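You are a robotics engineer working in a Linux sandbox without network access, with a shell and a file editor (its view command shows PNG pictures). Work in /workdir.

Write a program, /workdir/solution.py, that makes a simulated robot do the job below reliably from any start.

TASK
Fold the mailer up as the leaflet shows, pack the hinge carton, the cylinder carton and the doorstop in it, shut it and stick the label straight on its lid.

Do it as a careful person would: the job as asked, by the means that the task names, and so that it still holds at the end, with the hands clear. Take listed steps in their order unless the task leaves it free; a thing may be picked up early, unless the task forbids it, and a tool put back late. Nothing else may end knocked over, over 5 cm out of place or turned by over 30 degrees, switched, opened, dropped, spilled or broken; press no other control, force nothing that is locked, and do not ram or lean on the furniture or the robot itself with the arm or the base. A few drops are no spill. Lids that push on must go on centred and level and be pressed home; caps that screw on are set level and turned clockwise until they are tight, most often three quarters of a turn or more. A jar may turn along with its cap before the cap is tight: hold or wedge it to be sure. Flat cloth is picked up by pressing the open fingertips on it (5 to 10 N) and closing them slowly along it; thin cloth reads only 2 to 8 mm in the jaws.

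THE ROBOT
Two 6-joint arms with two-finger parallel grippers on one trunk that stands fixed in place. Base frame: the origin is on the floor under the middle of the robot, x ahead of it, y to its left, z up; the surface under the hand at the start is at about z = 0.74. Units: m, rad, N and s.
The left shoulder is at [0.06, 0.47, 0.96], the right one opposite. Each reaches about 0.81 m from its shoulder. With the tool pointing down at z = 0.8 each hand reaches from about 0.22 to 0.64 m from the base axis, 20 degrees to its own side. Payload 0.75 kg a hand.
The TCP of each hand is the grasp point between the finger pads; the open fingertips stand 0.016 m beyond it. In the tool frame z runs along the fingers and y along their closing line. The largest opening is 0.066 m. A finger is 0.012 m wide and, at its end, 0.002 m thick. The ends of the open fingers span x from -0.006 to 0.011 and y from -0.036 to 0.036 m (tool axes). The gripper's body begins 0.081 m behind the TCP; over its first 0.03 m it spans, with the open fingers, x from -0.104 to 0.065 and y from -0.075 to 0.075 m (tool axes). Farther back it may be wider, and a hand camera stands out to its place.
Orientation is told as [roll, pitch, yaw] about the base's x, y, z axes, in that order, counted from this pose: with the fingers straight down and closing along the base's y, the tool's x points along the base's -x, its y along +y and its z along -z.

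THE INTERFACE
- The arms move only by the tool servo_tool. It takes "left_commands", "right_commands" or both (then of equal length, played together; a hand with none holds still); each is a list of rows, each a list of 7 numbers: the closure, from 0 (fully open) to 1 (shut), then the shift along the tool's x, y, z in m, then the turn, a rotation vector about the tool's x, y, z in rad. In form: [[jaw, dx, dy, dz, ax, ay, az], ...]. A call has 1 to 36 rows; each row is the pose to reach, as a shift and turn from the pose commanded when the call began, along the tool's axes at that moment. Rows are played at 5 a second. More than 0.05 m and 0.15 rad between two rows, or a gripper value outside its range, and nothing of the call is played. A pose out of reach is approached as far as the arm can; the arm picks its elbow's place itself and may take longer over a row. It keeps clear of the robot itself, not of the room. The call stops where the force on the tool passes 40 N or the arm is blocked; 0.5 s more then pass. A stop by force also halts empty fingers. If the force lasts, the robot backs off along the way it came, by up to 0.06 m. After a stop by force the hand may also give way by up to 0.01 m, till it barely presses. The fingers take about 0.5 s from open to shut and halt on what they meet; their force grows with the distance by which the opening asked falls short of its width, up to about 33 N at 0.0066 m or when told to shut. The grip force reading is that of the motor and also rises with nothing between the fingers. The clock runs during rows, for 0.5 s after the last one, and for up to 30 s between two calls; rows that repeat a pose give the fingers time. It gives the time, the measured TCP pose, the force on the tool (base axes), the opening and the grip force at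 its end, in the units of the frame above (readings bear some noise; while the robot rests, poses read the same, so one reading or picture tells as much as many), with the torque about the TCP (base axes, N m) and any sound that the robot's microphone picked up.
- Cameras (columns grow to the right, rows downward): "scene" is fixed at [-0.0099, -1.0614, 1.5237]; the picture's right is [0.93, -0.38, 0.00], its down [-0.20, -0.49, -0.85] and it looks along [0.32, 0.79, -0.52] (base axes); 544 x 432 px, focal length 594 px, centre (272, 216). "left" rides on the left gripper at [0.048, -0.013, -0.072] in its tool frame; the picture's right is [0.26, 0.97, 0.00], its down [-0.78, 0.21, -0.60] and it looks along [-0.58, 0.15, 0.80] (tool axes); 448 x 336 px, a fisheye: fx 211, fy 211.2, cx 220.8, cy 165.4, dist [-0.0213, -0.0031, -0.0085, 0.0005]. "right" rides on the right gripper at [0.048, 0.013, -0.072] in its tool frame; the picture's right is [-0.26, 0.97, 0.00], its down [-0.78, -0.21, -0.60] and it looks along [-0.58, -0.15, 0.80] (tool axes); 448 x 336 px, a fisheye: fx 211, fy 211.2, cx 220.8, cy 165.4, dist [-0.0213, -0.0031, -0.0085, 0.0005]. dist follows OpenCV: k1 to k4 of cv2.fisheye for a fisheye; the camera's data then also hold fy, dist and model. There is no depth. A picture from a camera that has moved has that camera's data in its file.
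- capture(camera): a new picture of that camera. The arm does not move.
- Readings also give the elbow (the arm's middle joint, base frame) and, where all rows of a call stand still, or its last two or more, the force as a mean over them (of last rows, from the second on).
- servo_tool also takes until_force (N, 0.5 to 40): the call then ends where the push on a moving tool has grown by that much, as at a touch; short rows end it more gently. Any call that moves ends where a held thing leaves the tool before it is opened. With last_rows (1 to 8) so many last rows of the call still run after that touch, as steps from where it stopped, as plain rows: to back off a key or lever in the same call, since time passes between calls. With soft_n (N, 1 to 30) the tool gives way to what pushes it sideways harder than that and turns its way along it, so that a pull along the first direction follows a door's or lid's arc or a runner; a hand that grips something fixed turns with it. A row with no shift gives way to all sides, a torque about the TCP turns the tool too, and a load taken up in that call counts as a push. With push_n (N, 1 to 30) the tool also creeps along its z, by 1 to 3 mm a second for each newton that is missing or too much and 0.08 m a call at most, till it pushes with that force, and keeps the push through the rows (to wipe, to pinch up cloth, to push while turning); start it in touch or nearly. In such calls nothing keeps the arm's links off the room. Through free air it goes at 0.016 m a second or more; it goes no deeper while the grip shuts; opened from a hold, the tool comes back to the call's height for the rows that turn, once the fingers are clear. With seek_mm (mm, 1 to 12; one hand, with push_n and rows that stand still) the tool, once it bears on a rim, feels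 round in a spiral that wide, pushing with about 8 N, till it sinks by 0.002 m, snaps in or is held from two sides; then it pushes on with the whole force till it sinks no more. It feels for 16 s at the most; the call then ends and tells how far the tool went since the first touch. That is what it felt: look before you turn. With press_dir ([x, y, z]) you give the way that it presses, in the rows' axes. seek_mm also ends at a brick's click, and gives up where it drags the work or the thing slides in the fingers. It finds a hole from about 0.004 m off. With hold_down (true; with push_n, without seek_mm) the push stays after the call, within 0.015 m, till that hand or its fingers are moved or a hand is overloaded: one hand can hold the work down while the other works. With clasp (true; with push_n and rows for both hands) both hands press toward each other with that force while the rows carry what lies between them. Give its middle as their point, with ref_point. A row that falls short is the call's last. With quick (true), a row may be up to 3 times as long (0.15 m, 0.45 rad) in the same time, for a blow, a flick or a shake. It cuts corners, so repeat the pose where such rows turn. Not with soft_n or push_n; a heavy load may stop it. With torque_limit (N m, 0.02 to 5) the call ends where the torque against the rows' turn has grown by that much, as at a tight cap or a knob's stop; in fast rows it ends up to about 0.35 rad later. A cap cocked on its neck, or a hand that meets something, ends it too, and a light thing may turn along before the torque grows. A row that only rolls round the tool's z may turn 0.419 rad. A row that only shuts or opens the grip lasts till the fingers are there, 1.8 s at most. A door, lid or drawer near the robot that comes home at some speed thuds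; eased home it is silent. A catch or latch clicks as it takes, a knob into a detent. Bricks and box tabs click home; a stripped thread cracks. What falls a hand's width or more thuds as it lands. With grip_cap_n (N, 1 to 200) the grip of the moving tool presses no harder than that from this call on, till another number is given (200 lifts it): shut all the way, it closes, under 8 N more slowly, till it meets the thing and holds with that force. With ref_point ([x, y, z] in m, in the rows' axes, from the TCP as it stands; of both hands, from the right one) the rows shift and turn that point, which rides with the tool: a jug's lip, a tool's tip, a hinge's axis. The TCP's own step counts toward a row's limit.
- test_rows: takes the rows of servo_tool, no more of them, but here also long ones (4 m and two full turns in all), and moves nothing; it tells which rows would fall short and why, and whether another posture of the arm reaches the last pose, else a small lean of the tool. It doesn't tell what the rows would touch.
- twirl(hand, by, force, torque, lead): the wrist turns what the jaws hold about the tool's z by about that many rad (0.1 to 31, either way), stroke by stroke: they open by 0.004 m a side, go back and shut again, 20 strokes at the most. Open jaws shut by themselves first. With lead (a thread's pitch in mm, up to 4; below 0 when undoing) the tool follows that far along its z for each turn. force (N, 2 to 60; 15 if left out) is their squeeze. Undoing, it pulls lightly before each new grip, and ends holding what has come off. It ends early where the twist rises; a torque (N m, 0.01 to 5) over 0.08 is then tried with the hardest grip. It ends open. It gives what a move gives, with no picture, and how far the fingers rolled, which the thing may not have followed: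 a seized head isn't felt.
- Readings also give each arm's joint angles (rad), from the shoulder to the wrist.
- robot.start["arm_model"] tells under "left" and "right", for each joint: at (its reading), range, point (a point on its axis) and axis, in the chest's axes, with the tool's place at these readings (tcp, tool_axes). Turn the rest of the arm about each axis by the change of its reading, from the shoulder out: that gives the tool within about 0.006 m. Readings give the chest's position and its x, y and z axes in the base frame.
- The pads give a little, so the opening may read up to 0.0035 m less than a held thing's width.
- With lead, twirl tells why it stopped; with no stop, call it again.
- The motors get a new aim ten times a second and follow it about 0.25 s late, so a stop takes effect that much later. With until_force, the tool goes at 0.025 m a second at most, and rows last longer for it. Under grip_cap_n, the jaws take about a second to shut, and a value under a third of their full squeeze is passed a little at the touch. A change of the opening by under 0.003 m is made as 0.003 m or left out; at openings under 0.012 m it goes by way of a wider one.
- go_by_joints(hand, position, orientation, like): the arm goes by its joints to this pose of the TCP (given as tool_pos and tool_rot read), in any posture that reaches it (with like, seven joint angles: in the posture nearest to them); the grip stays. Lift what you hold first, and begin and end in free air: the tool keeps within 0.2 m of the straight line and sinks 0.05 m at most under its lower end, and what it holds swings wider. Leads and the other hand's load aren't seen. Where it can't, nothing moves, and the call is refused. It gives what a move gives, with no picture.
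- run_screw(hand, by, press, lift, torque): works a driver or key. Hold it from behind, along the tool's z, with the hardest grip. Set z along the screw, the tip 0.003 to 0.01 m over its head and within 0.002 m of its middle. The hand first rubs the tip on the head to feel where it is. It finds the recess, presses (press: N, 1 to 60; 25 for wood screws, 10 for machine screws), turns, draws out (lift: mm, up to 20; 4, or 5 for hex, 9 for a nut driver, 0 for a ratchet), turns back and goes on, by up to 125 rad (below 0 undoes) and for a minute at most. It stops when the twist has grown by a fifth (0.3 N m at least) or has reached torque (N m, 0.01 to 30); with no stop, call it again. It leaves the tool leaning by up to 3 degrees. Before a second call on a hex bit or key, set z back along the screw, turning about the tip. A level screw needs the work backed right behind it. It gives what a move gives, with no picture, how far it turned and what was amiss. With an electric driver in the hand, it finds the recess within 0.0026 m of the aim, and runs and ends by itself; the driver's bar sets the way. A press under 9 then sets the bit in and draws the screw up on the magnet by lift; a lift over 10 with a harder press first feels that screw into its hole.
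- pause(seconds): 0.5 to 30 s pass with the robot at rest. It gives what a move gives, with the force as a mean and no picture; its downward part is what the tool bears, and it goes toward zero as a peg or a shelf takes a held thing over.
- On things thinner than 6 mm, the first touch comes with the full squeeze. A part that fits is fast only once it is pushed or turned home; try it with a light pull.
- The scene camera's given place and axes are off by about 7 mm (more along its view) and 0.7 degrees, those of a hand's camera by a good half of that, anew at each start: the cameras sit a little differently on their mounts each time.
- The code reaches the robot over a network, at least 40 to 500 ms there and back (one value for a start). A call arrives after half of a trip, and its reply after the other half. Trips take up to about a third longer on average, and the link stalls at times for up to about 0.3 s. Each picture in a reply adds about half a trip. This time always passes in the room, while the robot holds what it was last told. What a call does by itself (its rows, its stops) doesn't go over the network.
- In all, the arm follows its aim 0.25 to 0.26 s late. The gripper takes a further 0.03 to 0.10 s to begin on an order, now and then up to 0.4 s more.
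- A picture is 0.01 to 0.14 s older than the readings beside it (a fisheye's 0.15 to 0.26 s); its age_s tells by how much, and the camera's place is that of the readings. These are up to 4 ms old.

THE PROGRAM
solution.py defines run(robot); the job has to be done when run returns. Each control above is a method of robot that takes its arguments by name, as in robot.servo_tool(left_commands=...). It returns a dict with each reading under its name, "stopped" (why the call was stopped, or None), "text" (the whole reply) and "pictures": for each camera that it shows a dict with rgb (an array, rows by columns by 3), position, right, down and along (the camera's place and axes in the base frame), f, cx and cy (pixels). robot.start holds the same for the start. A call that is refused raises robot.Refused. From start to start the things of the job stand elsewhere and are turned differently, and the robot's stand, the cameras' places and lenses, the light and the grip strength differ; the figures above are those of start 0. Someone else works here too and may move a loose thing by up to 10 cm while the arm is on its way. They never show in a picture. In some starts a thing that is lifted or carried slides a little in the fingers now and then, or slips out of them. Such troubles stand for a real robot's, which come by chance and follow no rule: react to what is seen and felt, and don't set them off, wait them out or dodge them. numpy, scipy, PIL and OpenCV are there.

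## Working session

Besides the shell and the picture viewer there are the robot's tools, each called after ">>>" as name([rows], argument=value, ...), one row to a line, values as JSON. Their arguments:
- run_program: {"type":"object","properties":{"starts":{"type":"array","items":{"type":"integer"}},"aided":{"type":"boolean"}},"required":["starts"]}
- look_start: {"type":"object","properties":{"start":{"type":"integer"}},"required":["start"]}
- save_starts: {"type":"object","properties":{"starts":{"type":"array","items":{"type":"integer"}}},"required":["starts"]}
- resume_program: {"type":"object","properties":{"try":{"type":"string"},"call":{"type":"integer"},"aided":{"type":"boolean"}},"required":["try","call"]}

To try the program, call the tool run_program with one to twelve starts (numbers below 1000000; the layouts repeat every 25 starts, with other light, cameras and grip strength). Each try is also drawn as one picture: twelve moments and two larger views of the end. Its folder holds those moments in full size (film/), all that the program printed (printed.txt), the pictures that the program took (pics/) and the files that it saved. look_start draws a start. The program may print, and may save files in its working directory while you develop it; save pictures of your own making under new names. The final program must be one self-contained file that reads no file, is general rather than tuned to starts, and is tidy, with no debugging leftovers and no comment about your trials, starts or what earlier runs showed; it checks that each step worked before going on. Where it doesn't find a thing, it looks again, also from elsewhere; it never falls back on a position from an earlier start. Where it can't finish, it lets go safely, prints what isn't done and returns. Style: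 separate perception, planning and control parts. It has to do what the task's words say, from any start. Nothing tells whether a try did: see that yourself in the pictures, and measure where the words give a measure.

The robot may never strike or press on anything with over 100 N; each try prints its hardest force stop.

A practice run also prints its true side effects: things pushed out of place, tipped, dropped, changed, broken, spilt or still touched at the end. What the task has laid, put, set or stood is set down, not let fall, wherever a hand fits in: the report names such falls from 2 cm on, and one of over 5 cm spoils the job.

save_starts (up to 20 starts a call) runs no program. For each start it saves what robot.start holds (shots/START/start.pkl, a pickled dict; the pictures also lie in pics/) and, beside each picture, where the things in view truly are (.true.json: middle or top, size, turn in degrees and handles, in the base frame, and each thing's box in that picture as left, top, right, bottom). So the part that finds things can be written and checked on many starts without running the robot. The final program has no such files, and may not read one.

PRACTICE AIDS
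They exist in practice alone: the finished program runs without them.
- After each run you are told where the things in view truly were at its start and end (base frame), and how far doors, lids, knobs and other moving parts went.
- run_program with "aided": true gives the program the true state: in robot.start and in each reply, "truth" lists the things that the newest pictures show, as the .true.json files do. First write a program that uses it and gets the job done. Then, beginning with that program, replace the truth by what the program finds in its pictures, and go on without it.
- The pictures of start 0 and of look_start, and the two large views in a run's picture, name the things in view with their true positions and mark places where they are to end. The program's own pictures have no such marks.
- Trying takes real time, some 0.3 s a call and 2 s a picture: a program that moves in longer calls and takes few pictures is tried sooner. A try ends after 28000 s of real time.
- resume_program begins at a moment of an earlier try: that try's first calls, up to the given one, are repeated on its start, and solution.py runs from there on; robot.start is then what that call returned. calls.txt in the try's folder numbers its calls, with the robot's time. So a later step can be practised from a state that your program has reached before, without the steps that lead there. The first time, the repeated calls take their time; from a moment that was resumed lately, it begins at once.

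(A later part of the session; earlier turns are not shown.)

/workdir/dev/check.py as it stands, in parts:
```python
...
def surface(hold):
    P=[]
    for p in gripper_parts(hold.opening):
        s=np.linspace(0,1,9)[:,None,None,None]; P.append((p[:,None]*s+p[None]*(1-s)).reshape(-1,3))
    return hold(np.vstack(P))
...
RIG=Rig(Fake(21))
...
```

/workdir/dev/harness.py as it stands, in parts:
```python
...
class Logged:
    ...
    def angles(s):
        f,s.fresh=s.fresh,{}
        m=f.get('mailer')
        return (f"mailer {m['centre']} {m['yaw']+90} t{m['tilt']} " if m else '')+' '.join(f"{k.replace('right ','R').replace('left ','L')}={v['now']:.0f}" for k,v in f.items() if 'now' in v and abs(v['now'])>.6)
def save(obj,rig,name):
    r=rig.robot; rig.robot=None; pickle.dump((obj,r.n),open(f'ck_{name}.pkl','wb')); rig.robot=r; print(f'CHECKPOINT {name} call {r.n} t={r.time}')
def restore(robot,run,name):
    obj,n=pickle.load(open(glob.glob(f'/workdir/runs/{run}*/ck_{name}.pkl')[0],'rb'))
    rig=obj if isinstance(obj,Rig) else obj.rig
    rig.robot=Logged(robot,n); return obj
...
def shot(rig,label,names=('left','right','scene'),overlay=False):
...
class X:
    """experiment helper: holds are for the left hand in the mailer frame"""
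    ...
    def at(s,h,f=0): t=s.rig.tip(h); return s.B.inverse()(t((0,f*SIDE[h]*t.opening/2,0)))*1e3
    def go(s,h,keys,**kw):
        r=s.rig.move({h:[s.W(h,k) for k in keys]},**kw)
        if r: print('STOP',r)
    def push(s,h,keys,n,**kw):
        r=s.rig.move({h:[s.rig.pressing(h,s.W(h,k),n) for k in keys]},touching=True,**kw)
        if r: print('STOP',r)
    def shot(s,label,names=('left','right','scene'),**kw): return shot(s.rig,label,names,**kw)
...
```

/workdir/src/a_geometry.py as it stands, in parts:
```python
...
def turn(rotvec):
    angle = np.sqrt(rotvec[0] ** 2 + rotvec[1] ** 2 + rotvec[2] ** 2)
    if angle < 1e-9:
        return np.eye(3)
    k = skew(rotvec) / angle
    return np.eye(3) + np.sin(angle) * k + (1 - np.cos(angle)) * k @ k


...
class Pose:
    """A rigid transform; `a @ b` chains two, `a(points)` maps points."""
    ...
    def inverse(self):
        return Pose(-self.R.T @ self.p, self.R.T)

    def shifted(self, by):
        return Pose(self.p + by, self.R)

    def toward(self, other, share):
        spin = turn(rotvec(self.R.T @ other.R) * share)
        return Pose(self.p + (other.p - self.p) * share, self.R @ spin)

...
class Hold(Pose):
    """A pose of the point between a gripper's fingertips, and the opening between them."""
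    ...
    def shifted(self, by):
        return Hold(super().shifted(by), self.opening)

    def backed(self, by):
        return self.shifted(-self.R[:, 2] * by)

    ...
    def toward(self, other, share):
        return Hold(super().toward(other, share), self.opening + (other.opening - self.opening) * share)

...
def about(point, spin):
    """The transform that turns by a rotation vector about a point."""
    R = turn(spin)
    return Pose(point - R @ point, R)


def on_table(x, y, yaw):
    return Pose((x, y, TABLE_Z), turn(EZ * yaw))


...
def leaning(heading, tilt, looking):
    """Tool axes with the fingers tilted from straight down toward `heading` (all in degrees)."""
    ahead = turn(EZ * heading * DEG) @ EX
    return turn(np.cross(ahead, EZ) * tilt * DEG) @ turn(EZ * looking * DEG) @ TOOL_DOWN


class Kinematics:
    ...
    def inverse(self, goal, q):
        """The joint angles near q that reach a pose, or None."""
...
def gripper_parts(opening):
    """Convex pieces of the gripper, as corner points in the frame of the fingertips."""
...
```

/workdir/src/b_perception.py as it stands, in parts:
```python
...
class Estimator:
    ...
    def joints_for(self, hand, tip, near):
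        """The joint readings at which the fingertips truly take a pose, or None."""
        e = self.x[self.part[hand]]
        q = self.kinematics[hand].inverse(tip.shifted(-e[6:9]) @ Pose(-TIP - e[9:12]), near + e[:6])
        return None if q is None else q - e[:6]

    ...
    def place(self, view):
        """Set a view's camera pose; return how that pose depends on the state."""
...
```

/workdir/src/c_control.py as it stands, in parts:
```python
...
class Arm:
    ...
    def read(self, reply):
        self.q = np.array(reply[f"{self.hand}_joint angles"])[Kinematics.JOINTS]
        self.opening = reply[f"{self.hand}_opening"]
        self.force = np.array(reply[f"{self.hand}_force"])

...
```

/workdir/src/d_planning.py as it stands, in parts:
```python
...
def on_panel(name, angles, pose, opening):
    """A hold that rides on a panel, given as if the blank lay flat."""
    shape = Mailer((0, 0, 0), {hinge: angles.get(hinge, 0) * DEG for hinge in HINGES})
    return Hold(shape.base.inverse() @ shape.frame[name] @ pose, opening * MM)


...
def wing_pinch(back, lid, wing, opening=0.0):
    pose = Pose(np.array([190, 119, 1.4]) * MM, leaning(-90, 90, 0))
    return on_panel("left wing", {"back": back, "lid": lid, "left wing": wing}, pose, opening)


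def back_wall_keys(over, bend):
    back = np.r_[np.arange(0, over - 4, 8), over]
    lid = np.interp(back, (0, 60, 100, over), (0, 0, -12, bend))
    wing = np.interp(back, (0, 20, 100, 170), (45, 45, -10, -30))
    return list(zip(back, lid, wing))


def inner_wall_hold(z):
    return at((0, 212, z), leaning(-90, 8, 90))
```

```bash
cd /workdir && python - <<'EOF'
s=open('dev/harness.py').read()
s=s.replace('''        m=f.get('mailer')
''','''        m=f.get('mailer')
        for w,sg in(('back',1),('front',-1)):
            e=f.get('left '+w+' ear') or f.get('right '+w+' ear')
            if m and e and w not in f and abs(e['now'])<8:
                d=turn(-EZ*(m['yaw']+90)*DEG)@(np.array(e['centre'])-m['centre']); a=np.arctan2(d[2],sg*d[0]-.0615)/DEG
                if abs(a)>4: f[w+'~']={'now':a}
''')
open('dev/harness.py','w').write(s)
EOF
cat > solution.py <<'EOF'
import sys; sys.path.insert(0,'/workdir/dev')
from harness import *
def run(robot):
    rig=restore(robot,'024','pinched'); x=X(rig); L,R='left','right'
    x.push(R,[inner_wall_hold(7.4)],19,speed=.03); print(rig.arms[R].force)
    K=back_wall_keys(168,-65)
    for a,b in ((1,8),(8,12),(12,15),(15,17),(17,18),(18,19),(19,20),(20,21),(21,99)):
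        x.go(L,[wing_pinch(*k).shifted(-EZ*.002) for k in K[a:b]],speed=.08,touching=True); rig.robot.capture(camera='scene')
        print(np.array(K[:b][-1]),wing_pinch(*K[:b][-1]).p*1e3,x.at(L),rig.arms[L].force,rig.robot.angles())
    x.shot('end',('scene',))
    x.go(L,[wing_pinch(*k) for k in ((150,-55,-25),(120,-40,-15),(80,-20,-5))],speed=.08)
    k=wing_pinch(80,-20,-5,40); x.go(L,[k],rest=1); x.go(L,[k.backed(.05)]); x.shot('free')
    save(rig,rig,'back')
EOF
```

```text
(no output)
```

>>> resume_program(try="024_start21", call=45, aided=true)

```text
start 21: the program ran to its end; ended at 80 s after 26 calls; force stops 0; side effects: order box right inner is still touched; picture: runs/026_start21/film.png
truly, at the start (base frame, m): mailer middle [0.353, -0.014, 0.741], turned -85.0 degrees; hinge carton middle [0.369, 0.321, 0.749], turned 62.0 degrees; mailer inside top [0.357, -0.014, 0.743], turned -85.0 degrees; cylinder carton middle [0.471, 0.327, 0.75], turned -37.0 degrees; doorstop middle [0.607, 0.208, 0.75], turned -28.0 degrees; label middle [0.446, -0.392, 0.815], turned -84.0 degrees; mailer right outer wall middle [0.365, -0.149, 0.741], turned to 0.0 degrees (shut 90.0, open 0.0); mailer right front ear middle [0.272, -0.149, 0.741], turned to -0.0 degrees (shut 90.0, open 0.0); mailer right wall top middle [0.368, -0.184, 0.741], turned to 0.0 degrees (shut 90.0, open 0.0); mailer front wall middle [0.26, -0.023, 0.741], turned to 0.0 degrees (shut 90.0, open 0.0); mailer right back ear middle [0.455, -0.133, 0.741], turned to 0.0 degrees (shut 90.0, open 0.0); mailer right inner wall middle [0.371, -0.218, 0.741], turned to 0.0 degrees (shut 90.0, open 0.0); mailer back wall middle [0.445, -0.006, 0.741], turned to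 -0.0 degrees (shut 90.0, open 0.0); mailer left outer wall middle [0.341, 0.12, 0.741], turned to 0.0 degrees (shut 90.0, open 0.0); mailer left front ear middle [0.25, 0.104, 0.741], turned to -0.0 degrees (shut 90.0, open 0.0); mailer right lid wing middle [0.547, -0.113, 0.741], turned to 0.0 degrees (shut 90.0, open 0.0)
truly, at the end (base frame, m): mailer middle [0.335, -0.005, 0.742], turned -83.0 degrees; hinge carton middle [0.369, 0.321, 0.749], turned 62.0 degrees; mailer inside top [0.339, -0.004, 0.743], turned -83.0 degrees; cylinder carton middle [0.471, 0.327, 0.75], turned -37.0 degrees; doorstop middle [0.607, 0.208, 0.75], turned -28.0 degrees; label middle [0.446, -0.392, 0.815], turned -84.0 degrees; mailer right inner wall middle [0.361, -0.207, 0.741], turned to 0.1 degrees (shut 90.0, open 0.0); mailer right wall top middle [0.357, -0.173, 0.741], turned to -0.0 degrees (shut 90.0, open 0.0); mailer left lid wing middle [0.445, 0.125, 0.847], turned to -7.7 degrees (shut 90.0, open 0.0); mailer right outer wall middle [0.352, -0.139, 0.742], turned to -0.1 degrees (shut 90.0, open 0.0); mailer left back ear middle [0.393, 0.131, 0.769], turned to -0.7 degrees (shut 90.0, open 0.0); mailer right back ear middle [0.424, -0.122, 0.769], turned to 0.3 degrees (shut 90.0, open 0.0); mailer right front ear middle [0.26, -0.143, 0.742], turned to 1.3 degrees (shut 90.0, open 0.0); mailer left wall top middle [0.314, 0.164, 0.742], turned to 0.0 degrees (shut 90.0, open 0.0); mailer left inner wall middle [0.31, 0.198, 0.742], turned to 0.0 degrees (shut 90.0, open 0.0); mailer left outer wall middle [0.318, 0.129, 0.742], turned to 0.1 degrees (shut 90.0, open 0.0)
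truly, parts that move: mailer right outer wall turns from 90 (shut) to 0 (open) degrees: 0 at the start, -0.8 to 2.2 on the way, -0.1 at the end; mailer right front ear turns from 90 (shut) to 0 (open) degrees: -0 at the start, -0 to 2.1 on the way, 1.3 at the end; mailer right wall top turns from 90 (shut) to 0 (open) degrees: 0 at the start, -0.1 to 1.3 on the way, -0 at the end; mailer front wall turns from 90 (shut) to 0 (open) degrees: 0 at the start, 0 to 0 on the way, 0 at the end; mailer right back ear turns from 90 (shut) to 0 (open) degrees: 0 at the start, -5.6 to 1.2 on the way, 0.3 at the end; mailer right inner wall turns from 90 (shut) to 0 (open) degrees: 0 at the start, 0 to 1.3 on the way, 0.1 at the end; mailer back wall turns from 90 (shut) to 0 (open) degrees: -0 at the start, -0.3 to 65.9 on the way, 65.9 at the end; mailer left outer wall turns from 90 (shut) to 0 (open) degrees: 0 at the start, 0 to 0.1 on the way, 0.1 at the end
[-13.   -6.3  16.5]
[56.   0.  20.2] [125.6 117.3 113.2] [127.6 118.3 110.6] [ 2.7 -0.2  2.6] mailer [0.333, -0.002, 0.752] 7.0 t4 Lwing=18 Rinner=1 Rtop=1 Router=2 lid=14 Rfront ear=1 Rback ear=1 tuck=1 back=40 front~=-17
[88.  -8.4 -1.8] [ 76.3 119.  128.6] [ 83.5 120.8 129.4] [-4.4  4.5  6.5] mailer [0.331, -0.002, 0.749] 8.0 t3 Lwing=-2 Rtop=1 Router=2 lid=10 Rfront ear=2 back~=74 front~=-13
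[112.  -21.4 -13.4] [ 43.4 118.3 125.4] [ 54.4 121.3 128.6] [-3.7 10.1  7.8] mailer [0.331, -0.002, 0.745] 8.0 t2 Lwing=-13 Router=2 Rback ear=-1 lid=4 Rfront ear=2 back~=89 front~=-6
[128.  -33.8 -18. ] [ 26.2 117.7 116.9] [ 38.8 122.3 122.9] [-3.3 14.7 10.7] mailer [0.33, -0.002, 0.743] 8.0 t1 Lwing=-18 Router=1 Rback ear=-1 lid=-1 Rfront ear=1 back~=98
[136.  -40.1 -20.3] [ 18.6 117.3 111.2] [ 30.6 122.8 118.1] [-4.8 16.8 12. ] mailer [0.331, -0.003, 0.742] 8.0 t0 Lwing=-20 Rback ear=-1 lid=-4 Rfront ear=1 back~=106
[144.  -46.3 -22.6] [ 11.9 116.9 104.6] [ 23.9 121.6 115.4] [-6.5 18.1 18.1] mailer [0.331, -0.004, 0.741] 8.0 t0 Lwing=-24 Rback ear=-1 lid=-11 Rfront ear=1 back~=114
[152.  -52.5 -24.9] [  6.1 116.5  97.3] [ 11.9 119.1 108.8] [-9.6 18.  18.9] mailer [0.332, -0.004, 0.741] 8.0 t0 Lwing=-28 Rback ear=-1 lid=-23 Rfront ear=1 back~=126
[160.  -58.8 -27.1] [  1.5 116.   89.5] [  4.5 117.7 101.5] [-10.8  16.3  19.9] mailer [0.332, -0.005, 0.741] 8.0 t0 Lwing=-30 Lback ear=-1 Rback ear=-2 lid=-32 back~=134
[168.  -65.  -29.4] [ -2.1 115.5  81.2] [  2.5 117.   98.2] [-11.7  20.6  26.2] mailer [0.332, -0.005, 0.741] 8.0 t0 Lwing=-33 Lback ear=-5 Rback ear=-5 lid=-34 back~=133
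end | mailer [0.332, -0.005, 0.741] 8.0 t0 Lwing=-33 Lback ear=-6 Rback ear=-6 lid=-35 back~=133 | l:[  2.5 117.   98.2] Fz26 o2.3 r:[   2.5 -210.1    4.5] Fz15 o65.9
free | mailer [0.335, -0.005, 0.742] 7.0 t0 Lwing=-8 Lback ear=-1 Rfront ear=1 back~=65 | l:[110.4 166.5 114.7] Fz-8 o40.1 r:[   2.2 -210.3    4.4] Fz16 o65.9
CHECKPOINT back call 71 t=80.1
```

```bash
cd /workdir/runs && f=$(ls -d 0* | tail -1)/printed.txt; head -c -2900 $f | cut -c1-230
```

```text
(no output)
```

```bash
cd /workdir
cat > tmp/c1.py <<'EOF'
import sys; sys.path.insert(0,'/workdir/dev')
from check import *
import itertools
def ear_fork(wall,w,e,psi,opening=3,r=33,rho=28):
    s=1 if wall=='back' else -1
    R=turn(-EZ*s*psi*DEG)@leaning(-90,90,0 if s>0 else 180)
    return on_panel(f'left {wall} ear',{wall:w,f'left {wall} ear':e},Pose(np.array([s*(61.5+r),100+rho,1.4])*MM,R),opening)
def margin(hand,holds,place,q=None):
    B=on_table(place[0],place[1],place[2]*DEG); q=RIG.arms[hand].q if q is None else q; prev=RIG.estimator.tip(hand,q); Q=[]
    for i,h in enumerate(holds):
        g=B@h
        for s in np.linspace(0,1,10 if i==0 else 3)[1:]:
            q=RIG.estimator.joints_for(hand,Pose.toward(prev,g,s),q)
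            if q is None: return f'NOIK{i}'
        prev=g; Q.append(q)
    Q=np.array(Q); S=np.vstack([B(surface(h)) for h in holds]); low=S[S[:,2]<.86]
    return f"q3min {Q[:,2].min():.2f} |q5| {abs(Q[:,4]).min():.2f}..{Q[:,4].max():.2f} q4 {Q[:,3].min():.2f}..{Q[:,3].max():.2f} q6 {Q[:,5].min():.2f}..{Q[:,5].max():.2f} z {min(h(np.vstack(gripper_parts(h.opening)[4:]))[:,2].min() for h in holds)*1e3:.0f} st {(low[:,0].min()-.175)*1e3:.0f}"
if __name__=='__main__':
  W=np.linspace(0,132,12)
  for wall in('back','front'):
    for psi,emid,eend in (((0,0),0,-40),((0,0),0,-55),((20,20),0,-30),((20,20),0,-45),((35,35),0,-30),((0,50),0,-25),((-30,30),0,-35),((-30,50),10,-20),((-20,10),0,-50)):
        H=[ear_fork(wall,w,np.interp(w,(0,20,90,132),(50,50,emid,eend)),np.interp(w,(0,90),psi)) for w in W]
        print(wall,psi,emid,eend,margin('left',H,(.335,0,0)))
EOF
python tmp/c1.py
```

```text
back (0, 0) 0 -40 q3min 1.55 |q5| 0.46..1.49 q4 1.14..2.44 q6 -3.03..-0.40 z -27 st 108
back (0, 0) 0 -55 q3min 1.29 |q5| 0.46..1.49 q4 0.91..2.44 q6 -2.91..-0.40 z -27 st 108
back (20, 20) 0 -30 NOIK10
back (20, 20) 0 -45 q3min 1.38 |q5| 0.66..1.13 q4 0.87..1.92 q6 -2.93..-0.16 z 3 st 132
back (35, 35) 0 -30 NOIK10
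back (0, 50) 0 -25 NOIK11
back (-30, 30) 0 -35 NOIK11
back (-30, 50) 10 -20 NOIK10
back (-20, 10) 0 -50 q3min 1.53 |q5| 0.34..1.32 q4 0.96..2.74 q6 -2.90..-1.25 z -19 st 98
front (0, 0) 0 -40 NOIK8
front (0, 0) 0 -55 NOIK8
front (20, 20) 0 -30 NOIK1
front (20, 20) 0 -45 NOIK1
front (35, 35) 0 -30 NOIK2
front (0, 50) 0 -25 NOIK6
front (-30, 30) 0 -35 NOIK7
front (-30, 50) 10 -20 NOIK6
front (-20, 10) 0 -50 NOIK8
```

```bash
cd /workdir && cat > tmp/dp.py <<'EOF'
import sys; sys.path.insert(0,'/workdir/dev')
from check import *
K=RIG.arms['left'].kinematics; LIM=K.limits
def fork(wall,w,e,psi,flip,r=33,rho=28):
    s=1 if wall=='back' else -1
    R=turn(-EZ*s*psi*DEG)@leaning(-90,90,(0 if s>0 else 180)+180*flip)
    p=PANELS[wall]; E=PANELS[f'left {wall} ear']
    return Hold(about(p.pivot,p.axis*w*DEG)@about(E.pivot,E.axis*e*DEG)@Pose(np.array([s*(61.5+r),100+rho,1.4])*MM,R),.003)
BODY=np.vstack(gripper_parts(.003)[4:]); BODY=(BODY[:,None]*np.linspace(0,1,2)[:,None,None,None]+0*BODY[None]).reshape(-1,3) if 0 else BODY
PARTS=gripper_parts(.003); SURF=np.vstack([(p[:,None]*s+p[None]*(1-s)).reshape(-1,3) for p in PARTS[4:] for s in (0,.25,.5)]); SURF=np.unique(SURF.round(4),axis=0)
def ik(g,q0):
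    return K.inverse(g@Pose(-TIP),q0)
def wrist(g):
    # analytic-ish: position IK through seeds
    out=[]
    for seed in SEEDS:
        q=ik(g,seed)
        if q is not None and not any(abs(q-o).max()<.05 for o in out): out.append(q)
    return out
def run(wall,flip,place=(.335,0,0)):
    B=on_table(place[0],place[1],place[2]*DEG); W=np.linspace(0,132,7); layers=[]
    for w in W:
        L=[]
        for e in ((45,55,65) if w==0 else range(-60,70,15)):
            for psi in range(-60,76,15):
                h=fork(wall,w,e,psi,flip); S=B(h(SURF)); z=S[:,2].min()-.74; low=S[S[:,2]<.865]; st=low[:,0].min()-.175 if len(low) else 1
                if z<.005 or st<0: continue
                for q in wrist(B@h):
                    m=np.minimum(q-LIM[:,0],LIM[:,1]-q).min()
                    if q[2]<.5: continue
                    c=(max(0,.035-z)/.015)**2+(max(0,.025-st)/.01)**2+(max(0,.5-m)/.15)**2+(max(0,.9-q[2])/.2)**2+(max(0,.4-abs(q[4]))/.2)**2+(min(e,0)/40)**2*.5
                    L.append((e,psi,q,c,z,st))
        layers.append(L)
        if not L: print(wall,flip,'none at',w); return
    cost=np.array([l[3] for l in layers[0]]); back=[]
    for A,C in zip(layers[:-1],layers[1:]):
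        qa=np.array([a[2] for a in A]); qc=np.array([a[2] for a in C]); ea=np.array([a[:2] for a in A]); ec=np.array([a[:2] for a in C])
        d=cost[:,None]+((qa[:,None]-qc[None])**2).sum(2)*1.5+(((ea[:,None]-ec[None])/(40,18))**2).sum(2)
        back.append(d.argmin(0)); cost=d.min(0)+[c[3] for c in C]
    i=cost.argmin(); print(wall,'flip',flip,'cost',cost[i]); path=[i]
    for b in back[::-1]: path.append(b[path[-1]])
    for w,L,i in zip(W,layers,path[::-1]): l=L[i]; print(' ',w,l[:2],l[2].round(2).tolist(),f'z{l[4]*1e3:.0f} st{min(l[5],.5)*1e3:.0f}')
SEEDS=[np.r_[K.home[:3],a,b,c] for a,b,c in((1.2,1,-1.2),(0,1.2,1.5),(1.8,1.2,-2.6),(-1.2,-.8,1.5))]
run(sys.argv[1],int(sys.argv[2]))
EOF
(python tmp/dp.py back 0; python tmp/dp.py back 1) > tmp/o1 & (python tmp/dp.py front 0; python tmp/dp.py front 1) > tmp/o2; wait; cat tmp/o1 tmp/o2
```

```text
back flip 0 cost 6.224230506954314
  0.0 (45, 0) [0.49, 0.7, 1.78, -1.84, -0.71, 2.56] z27 st194
  22.0 (45, 15) [0.51, 0.64, 1.83, -1.88, -0.66, 2.35] z38 st178
  44.0 (30, 30) [0.47, 0.67, 1.83, -1.8, -0.8, 1.86] z30 st171
  66.0 (15, 45) [0.49, 0.65, 1.79, -2.0, -0.81, 1.61] z47 st158
  88.0 (0, 45) [0.51, 0.6, 1.92, -1.8, -0.7, 0.98] z46 st148
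  110.0 (-15, 45) [0.56, 0.55, 2.01, -1.66, -0.57, 0.42] z47 st123
  132.0 (-30, 45) [0.67, 0.49, 2.1, -1.39, -0.36, -0.19] z47 st105
back flip 1 cost 7.147011502885832
  0.0 (45, 0) [0.5, 0.68, 1.82, 1.33, 0.69, 2.53] z27 st145
  22.0 (45, 15) [0.52, 0.63, 1.87, 1.31, 0.65, 2.3] z36 st131
  44.0 (30, 30) [0.47, 0.66, 1.87, 1.37, 0.79, 1.81] z26 st140
  66.0 (15, 45) [0.48, 0.65, 1.83, 1.17, 0.8, 1.56] z31 st153
  88.0 (0, 45) [0.5, 0.61, 1.93, 1.36, 0.71, 0.94] z23 st148
  110.0 (-15, 45) [0.54, 0.56, 2.01, 1.49, 0.58, 0.39] z30 st127
  132.0 (-30, 45) [0.64, 0.5, 2.09, 1.73, 0.38, -0.19] z44 st112
front flip 0 cost 7.897206147916352
  0.0 (65, -30) [0.77, 0.59, 1.9, -2.31, -0.97, 0.06] z47 st63
  22.0 (60, -15) [0.69, 0.62, 1.9, -2.17, -1.07, 0.03] z41 st77
  44.0 (60, 0) [0.64, 0.67, 1.82, -2.17, -1.18, 0.21] z40 st87
  66.0 (60, 15) [0.61, 0.75, 1.69, -2.21, -1.29, 0.43] z34 st104
  88.0 (45, 30) [0.55, 0.75, 1.78, -2.07, -1.24, 0.6] z24 st98
  110.0 (15, 45) [0.55, 0.65, 1.97, -1.92, -1.02, 1.05] z25 st80
  132.0 (-15, 45) [0.58, 0.6, 2.03, -1.88, -0.92, 1.67] z24 st71
front flip 1 cost 6.774021321948289
  0.0 (65, -15) [0.84, 0.47, 2.05, 0.87, 0.66, 0.07] z59 st28
  22.0 (60, 0) [0.75, 0.5, 2.05, 1.01, 0.77, 0.04] z53 st42
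  44.0 (60, 15) [0.7, 0.54, 1.95, 0.93, 0.89, 0.28] z52 st63
  66.0 (60, 30) [0.67, 0.62, 1.8, 0.83, 1.05, 0.53] z42 st91
  88.0 (45, 45) [0.62, 0.65, 1.83, 0.92, 1.04, 0.75] z28 st88
  110.0 (15, 60) [0.63, 0.6, 1.9, 0.9, 0.95, 1.37] z36 st83
  132.0 (-15, 60) [0.62, 0.63, 1.86, 0.9, 1.03, 2.0] z34 st90
```

```bash
cd /workdir; ls; wc -l src/*.py dev/*.py; cat src/a_geometry.py
```

```text
dev
pics
runs
shots
solution.py
src
start0
tmp
  331 src/a_geometry.py
  376 src/b_perception.py
  181 src/c_control.py
   71 src/d_planning.py
   27 dev/cam.py
   64 dev/check.py
   35 dev/errfit.py
   63 dev/flatfit.py
   84 dev/harness.py
   31 dev/kin0.py
   30 dev/layouts.py
    7 dev/mosaic.py
 1300 total
"""Fold a roll-end mailer, pack three things in it, shut it and stick a label on its lid.

Parts: geometry (arms, cameras, the card), perception, control, planning, and the job itself.
Lengths are in metres and angles in radians, unless a name or a comment says mm or degrees.
"""
import cv2
import numpy as np
from scipy.ndimage import gaussian_filter, map_coordinates
from scipy.spatial.transform import Rotation

# ======================================================================================
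# Geometry
# ======================================================================================

HANDS = ("left", "right")
SIDE = {"left": 1, "right": -1}
OTHER = {"left": "right", "right": "left"}
EX, EY, EZ = np.eye(3)
MM, DEG = 0.001, np.pi / 180
TABLE_Z = 0.74
TOOL_DOWN = np.diag([-1.0, 1.0, -1.0])
TIP = np.array([5.0, 0.0, 16.0]) * MM       # the point between the fingertips, from the TCP
MAX_OPENING = 0.066


class Setback(Exception):
    """A step that could not be done."""


def unit(v):
    v = np.asarray(v, float)
    return v / (np.linalg.norm(v, axis=-1, keepdims=True) + 1e-12)


def wrap(angle, period=2 * np.pi):
    return (angle + period / 2) % period - period / 2


def skew(v):
    return np.array([[0, -v[2], v[1]], [v[2], 0, -v[0]], [-v[1], v[0], 0]])


def turn(rotvec):
    angle = np.sqrt(rotvec[0] ** 2 + rotvec[1] ** 2 + rotvec[2] ** 2)
    if angle < 1e-9:
        return np.eye(3)
    k = skew(rotvec) / angle
    return np.eye(3) + np.sin(angle) * k + (1 - np.cos(angle)) * k @ k


def rotvec(matrix):
    return Rotation.from_matrix(matrix).as_rotvec()


class Pose:
    """A rigid transform; `a @ b` chains two, `a(points)` maps points."""

    def __init__(self, p=(0, 0, 0), R=None):
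        self.p = np.array(p, float)
        self.R = np.eye(3) if R is None else np.array(R, float)

    def __matmul__(self, other):
        return Pose(self.p + self.R @ other.p, self.R @ other.R)

    def __call__(self, points):
        return np.asarray(points, float) @ self.R.T + self.p

    def inverse(self):
        return Pose(-self.R.T @ self.p, self.R.T)

    def shifted(self, by):
        return Pose(self.p + by, self.R)

    def toward(self, other, share):
        spin = turn(rotvec(self.R.T @ other.R) * share)
        return Pose(self.p + (other.p - self.p) * share, self.R @ spin)

    def gap(self, other):
        """Distance and angle to another pose."""
        return np.linalg.norm(other.p - self.p), np.linalg.norm(rotvec(self.R.T @ other.R))


class Hold(Pose):
    """A pose of the point between a gripper's fingertips, and the opening between them."""

    def __init__(self, pose, opening):
        super().__init__(pose.p, pose.R)
        self.opening = opening

    def moved(self, transform):
        return Hold(transform @ self, self.opening)

    def shifted(self, by):
        return Hold(super().shifted(by), self.opening)

    def backed(self, by):
        return self.shifted(-self.R[:, 2] * by)

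    def opened(self, opening):
        return Hold(self, opening)

    def toward(self, other, share):
        return Hold(super().toward(other, share), self.opening + (other.opening - self.opening) * share)

    def sided(self, hand):
        """A hold given for the left hand, for either hand."""
        flip = np.array([1, SIDE[hand], 1])
        return Hold(Pose(self.p * flip, self.R * np.outer(flip, flip)), self.opening)


def about(point, spin):
    """The transform that turns by a rotation vector about a point."""
    R = turn(spin)
    return Pose(point - R @ point, R)


def on_table(x, y, yaw):
    return Pose((x, y, TABLE_Z), turn(EZ * yaw))


def tool_axes(pointing, looking):
    """Tool axes with the fingers along `pointing` and the camera facing nearest to `looking`."""
    z = unit(pointing)
    x = -unit(looking - z * (z @ looking))
    return np.column_stack([x, np.cross(z, x), z])


def leaning(heading, tilt, looking):
    """Tool axes with the fingers tilted from straight down toward `heading` (all in degrees)."""
    ahead = turn(EZ * heading * DEG) @ EX
    return turn(np.cross(ahead, EZ) * tilt * DEG) @ turn(EZ * looking * DEG) @ TOOL_DOWN


class Kinematics:
    """The six joints of one arm, from the robot's own description of it."""

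    JOINTS = [0, 1, 3, 4, 5, 6]

    def __init__(self, model, chest):
        pick = lambda key: np.array(model[key], float)[self.JOINTS]
        self.home, self.limits = pick("at"), pick("range")
        self.points, self.axes = pick("point") + chest, unit(pick("axis"))
        axes = Rotation.from_matrix(np.array(model["tool_axes"]).T).as_matrix()
        self.tool = Pose(np.array(model["tcp"]) + chest, axes)

    def chain(self, q):
        """The TCP's pose, and a point and the axis of each joint."""
        R, t = np.eye(3), np.zeros(3)
        points, axes = np.empty((6, 3)), np.empty((6, 3))
        for i in range(6):
            points[i], axes[i] = R @ self.points[i] + t, R @ self.axes[i]
            R = R @ turn(self.axes[i] * (q[i] - self.home[i]))
            t = points[i] - R @ self.points[i]
        return Pose(t, R) @ self.tool, points, axes

    def forward(self, q):
        return self.chain(q)[0]

    def jacobian(self, q, point=None):
        pose, points, axes = self.chain(q)
        point = pose.p if point is None else point
        return np.vstack([np.cross(axes, point - points).T, axes.T])

    def inverse(self, goal, q):
        """The joint angles near q that reach a pose, or None."""
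        q = np.array(q, float)
        for _ in range(40):
            pose, points, axes = self.chain(q)
            error = np.r_[goal.p - pose.p, rotvec(goal.R @ pose.R.T)]
            if np.abs(error).max() < 5e-5:
                return q
            J = np.vstack([np.cross(axes, pose.p - points).T, axes.T])
            step = np.linalg.solve(J.T @ J + 1e-5 * np.eye(6), J.T @ error)
            q = np.clip(q + step * min(1, 0.5 / np.abs(step).max()), *self.limits.T)
        return None


class Lens:
    """A pinhole or fisheye camera model; points and rays are in the camera's axes."""

    def __init__(self, data):
        self.focal = np.array([data["f"], data.get("fy", data["f"])], float)
        self.centre = np.array([data["cx"], data["cy"]], float)
        self.dist = np.array(data["dist"], float) if data.get("model") == "fisheye" else None

    def _stretch(self, angle):
        a2 = angle * angle
        return 1 + a2 * (self.dist[0] + a2 * (self.dist[1] + a2 * (self.dist[2] + a2 * self.dist[3])))

    def project(self, points):
        xy, z = points[..., :2], points[..., 2:]
        if self.dist is None:
            return self.centre + self.focal * xy / np.maximum(z, 1e-3)
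        radius = np.linalg.norm(xy, axis=-1, keepdims=True) + 1e-12
        angle = np.arctan2(radius, z)
        return self.centre + self.focal * xy / radius * angle * self._stretch(np.minimum(angle, 1.2))

    def rays(self, pixels):
        xy = (np.asarray(pixels, float) - self.centre) / self.focal
        if self.dist is None:
            return unit(np.concatenate([xy, np.ones_like(xy[..., :1])], -1))
        radius = np.linalg.norm(xy, axis=-1, keepdims=True) + 1e-12
        angle = radius
        for _ in range(8):
            angle = radius / self._stretch(np.minimum(angle, 1.2))
        return np.concatenate([np.sin(angle) * xy / radius, np.cos(angle)], -1)


def block(x, y, z):
    return np.array([(a, b, c) for a in x for b in y for c in z], float) * MM


def gripper_parts(opening):
    """Convex pieces of the gripper, as corner points in the frame of the fingertips."""
    parts = []
    for side in (1, -1):
        sections = (((-5, 5), 2, 0), ((-24, 14), 20, -46), ((-35, 25), 28, -68))
        finger = np.vstack([block(x, (0, side * thick), (z,)) for x, thick, z in sections])
        parts.append(finger + EY * side * opening / 2)
        parts.append(block((-28, 20), (0, side * 30), (-68, -90)) + EY * side * opening / 2)
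    parts.append(block((-40, 30), (-76, 76), (-84, -128)))
    parts.append(block((-35, 25), (-30, 30), (-128, -240)))
    parts.append(block((-110, -40), (-22, 22), (-95, -143)))
    parts.append(block((30, 60), (-25, 25), (-78, -108)))
    return parts


CARD = 2.8 * MM          # thickness of the card
HINGES = ["front", "back", "lid", "tuck"] + [
    f"{hand} {part}" for hand in HANDS
    for part in ("front ear", "back ear", "outer", "top", "inner", "wing")]


class Panel:
    """One stiff piece of the blank. It is described as it lies flat, in the mailer's frame:
    the origin under the middle of the floor, x toward the lid, y to the left."""

    def __init__(self, name, parent, hinge, outward, outline):
        self.name, self.parent = name, parent
        self.outward = np.array([*outward, 0.0])
        self.pivot = np.array([*hinge, 0.0]) * MM + EZ * CARD / 2
        self.axis = np.cross(self.outward, EZ)
        flat = np.array(outline, np.float32)
        hull = cv2.convexHull(flat, clockwise=False)[:, 0].astype(float) * MM
        along = unit(np.roll(hull, -1, 0) - hull)
        self.normals = np.column_stack([along[:, 1], -along[:, 0]])
        self.offsets = (self.normals * hull).sum(1)
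        self.corners = np.column_stack([hull, np.full(len(hull), CARD / 2)])

    def outside_by(self, flat_points):
        """How far points of the panel's plane lie outside its outline."""
        return (flat_points[..., :2] @ self.normals.T - self.offsets).max(-1)


def make_panels():
    def both(half):
        return half + [(x, -y) for x, y in half]

    panels = [
        Panel("floor", None, (0, 0), (0, 0), both([(-61.5, 103.2), (61.5, 103.2)])),
        Panel("front", "floor", (-61.5, 0), (-1, 0), both([(-61.5, 100), (-124.5, 100)])),
        Panel("back", "floor", (61.5, 0), (1, 0), both([(61.5, 100), (124.7, 100)])),
        Panel("lid", "back", (124.7, 0), (1, 0), both([(124.7, 92), (244.3, 92)])),
        Panel("tuck", "lid", (244.3, 0), (1, 0),
              both([(244.3, 87), (278, 87), (289, 84), (297, 76), (300, 65)]))]
    ear = [(65, 100), (65, 152), (68.5, 155.4), (107.4, 155.4), (120.5, 132.6), (122.8, 100)]
    wing = [(127, 92), (128, 100), (131.5, 108.5), (137.5, 116.5), (145.5, 123.7),
            (162.6, 136.3), (177.5, 145), (218.5, 145), (237, 92)]
    for hand, s in SIDE.items():
        def add(part, parent, hinge, outline):
            panels.append(Panel(f"{hand} {part}", parent, (0, s * hinge), (0, s),
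                                [(x, s * y) for x, y in outline]))

        def band(x0, y0, x1, y1):
            return [(-x0, y0), (x0, y0), (x1, y1), (-x1, y1)]

        add("front ear", "front", 100, [(-x, y) for x, y in ear])
        add("back ear", "back", 100, ear)
        add("outer", "floor", 103.2, band(62.5, 103.2, 62.5, 166.4))
        add("top", f"{hand} outer", 166.4, band(58.3, 166.4, 58.3, 173.3))
        add("inner", f"{hand} top", 173.3, band(58.3, 173.3, 55.3, 232.6))
        add("wing", "lid", 92, wing)
    return {panel.name: panel for panel in panels}


PANELS = make_panels()


class Mailer:
    """The mailer's shape: where its floor lies and how far each crease is folded."""

    def __init__(self, place, angles):
        self.place = np.array(place, float)
        self.angle = dict(angles)
        self.base = on_table(*self.place)
        self.frame = {"floor": self.base}
        for name in HINGES:
            panel = PANELS[name]
            self.frame[name] = self.frame[panel.parent] @ about(panel.pivot, panel.axis * self.angle[name])

    def folded(self, changes):
        """The same mailer with some creases at other angles (in degrees)."""
        return Mailer(self.place, {**self.angle, **{k: v * DEG for k, v in changes.items()}})

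    def degrees(self, name):
        return self.angle[name] / DEG

    def hinge(self, name):
        return self.frame[name](PANELS[name].pivot), self.frame[name].R @ PANELS[name].axis

    def corners(self, name):
        return self.frame[name](PANELS[name].corners)

    def cast(self, origin, rays):
        """For each panel (rows) and ray (columns), the distance at which the ray meets it."""
        hits = np.full((len(PANELS), len(rays)), np.inf)
        for row, (name, panel) in enumerate(PANELS.items()):
            frame = self.frame[name]
            start, way = frame.R.T @ (origin - frame.p), rays @ frame.R
            face = CARD if start[2] > CARD / 2 else 0.0
            reach = (face - start[2]) / np.where(np.abs(way[:, 2]) < 1e-9, 1e-9, way[:, 2])
            inside = (reach > 0) & (panel.outside_by(start + way * reach[:, None]) < 0)
            hits[row, inside] = reach[inside]
        return hits


def carried_by(name):
    """The creases that move a panel."""
    return [] if name == "floor" else [name] + carried_by(PANELS[name].parent)
```

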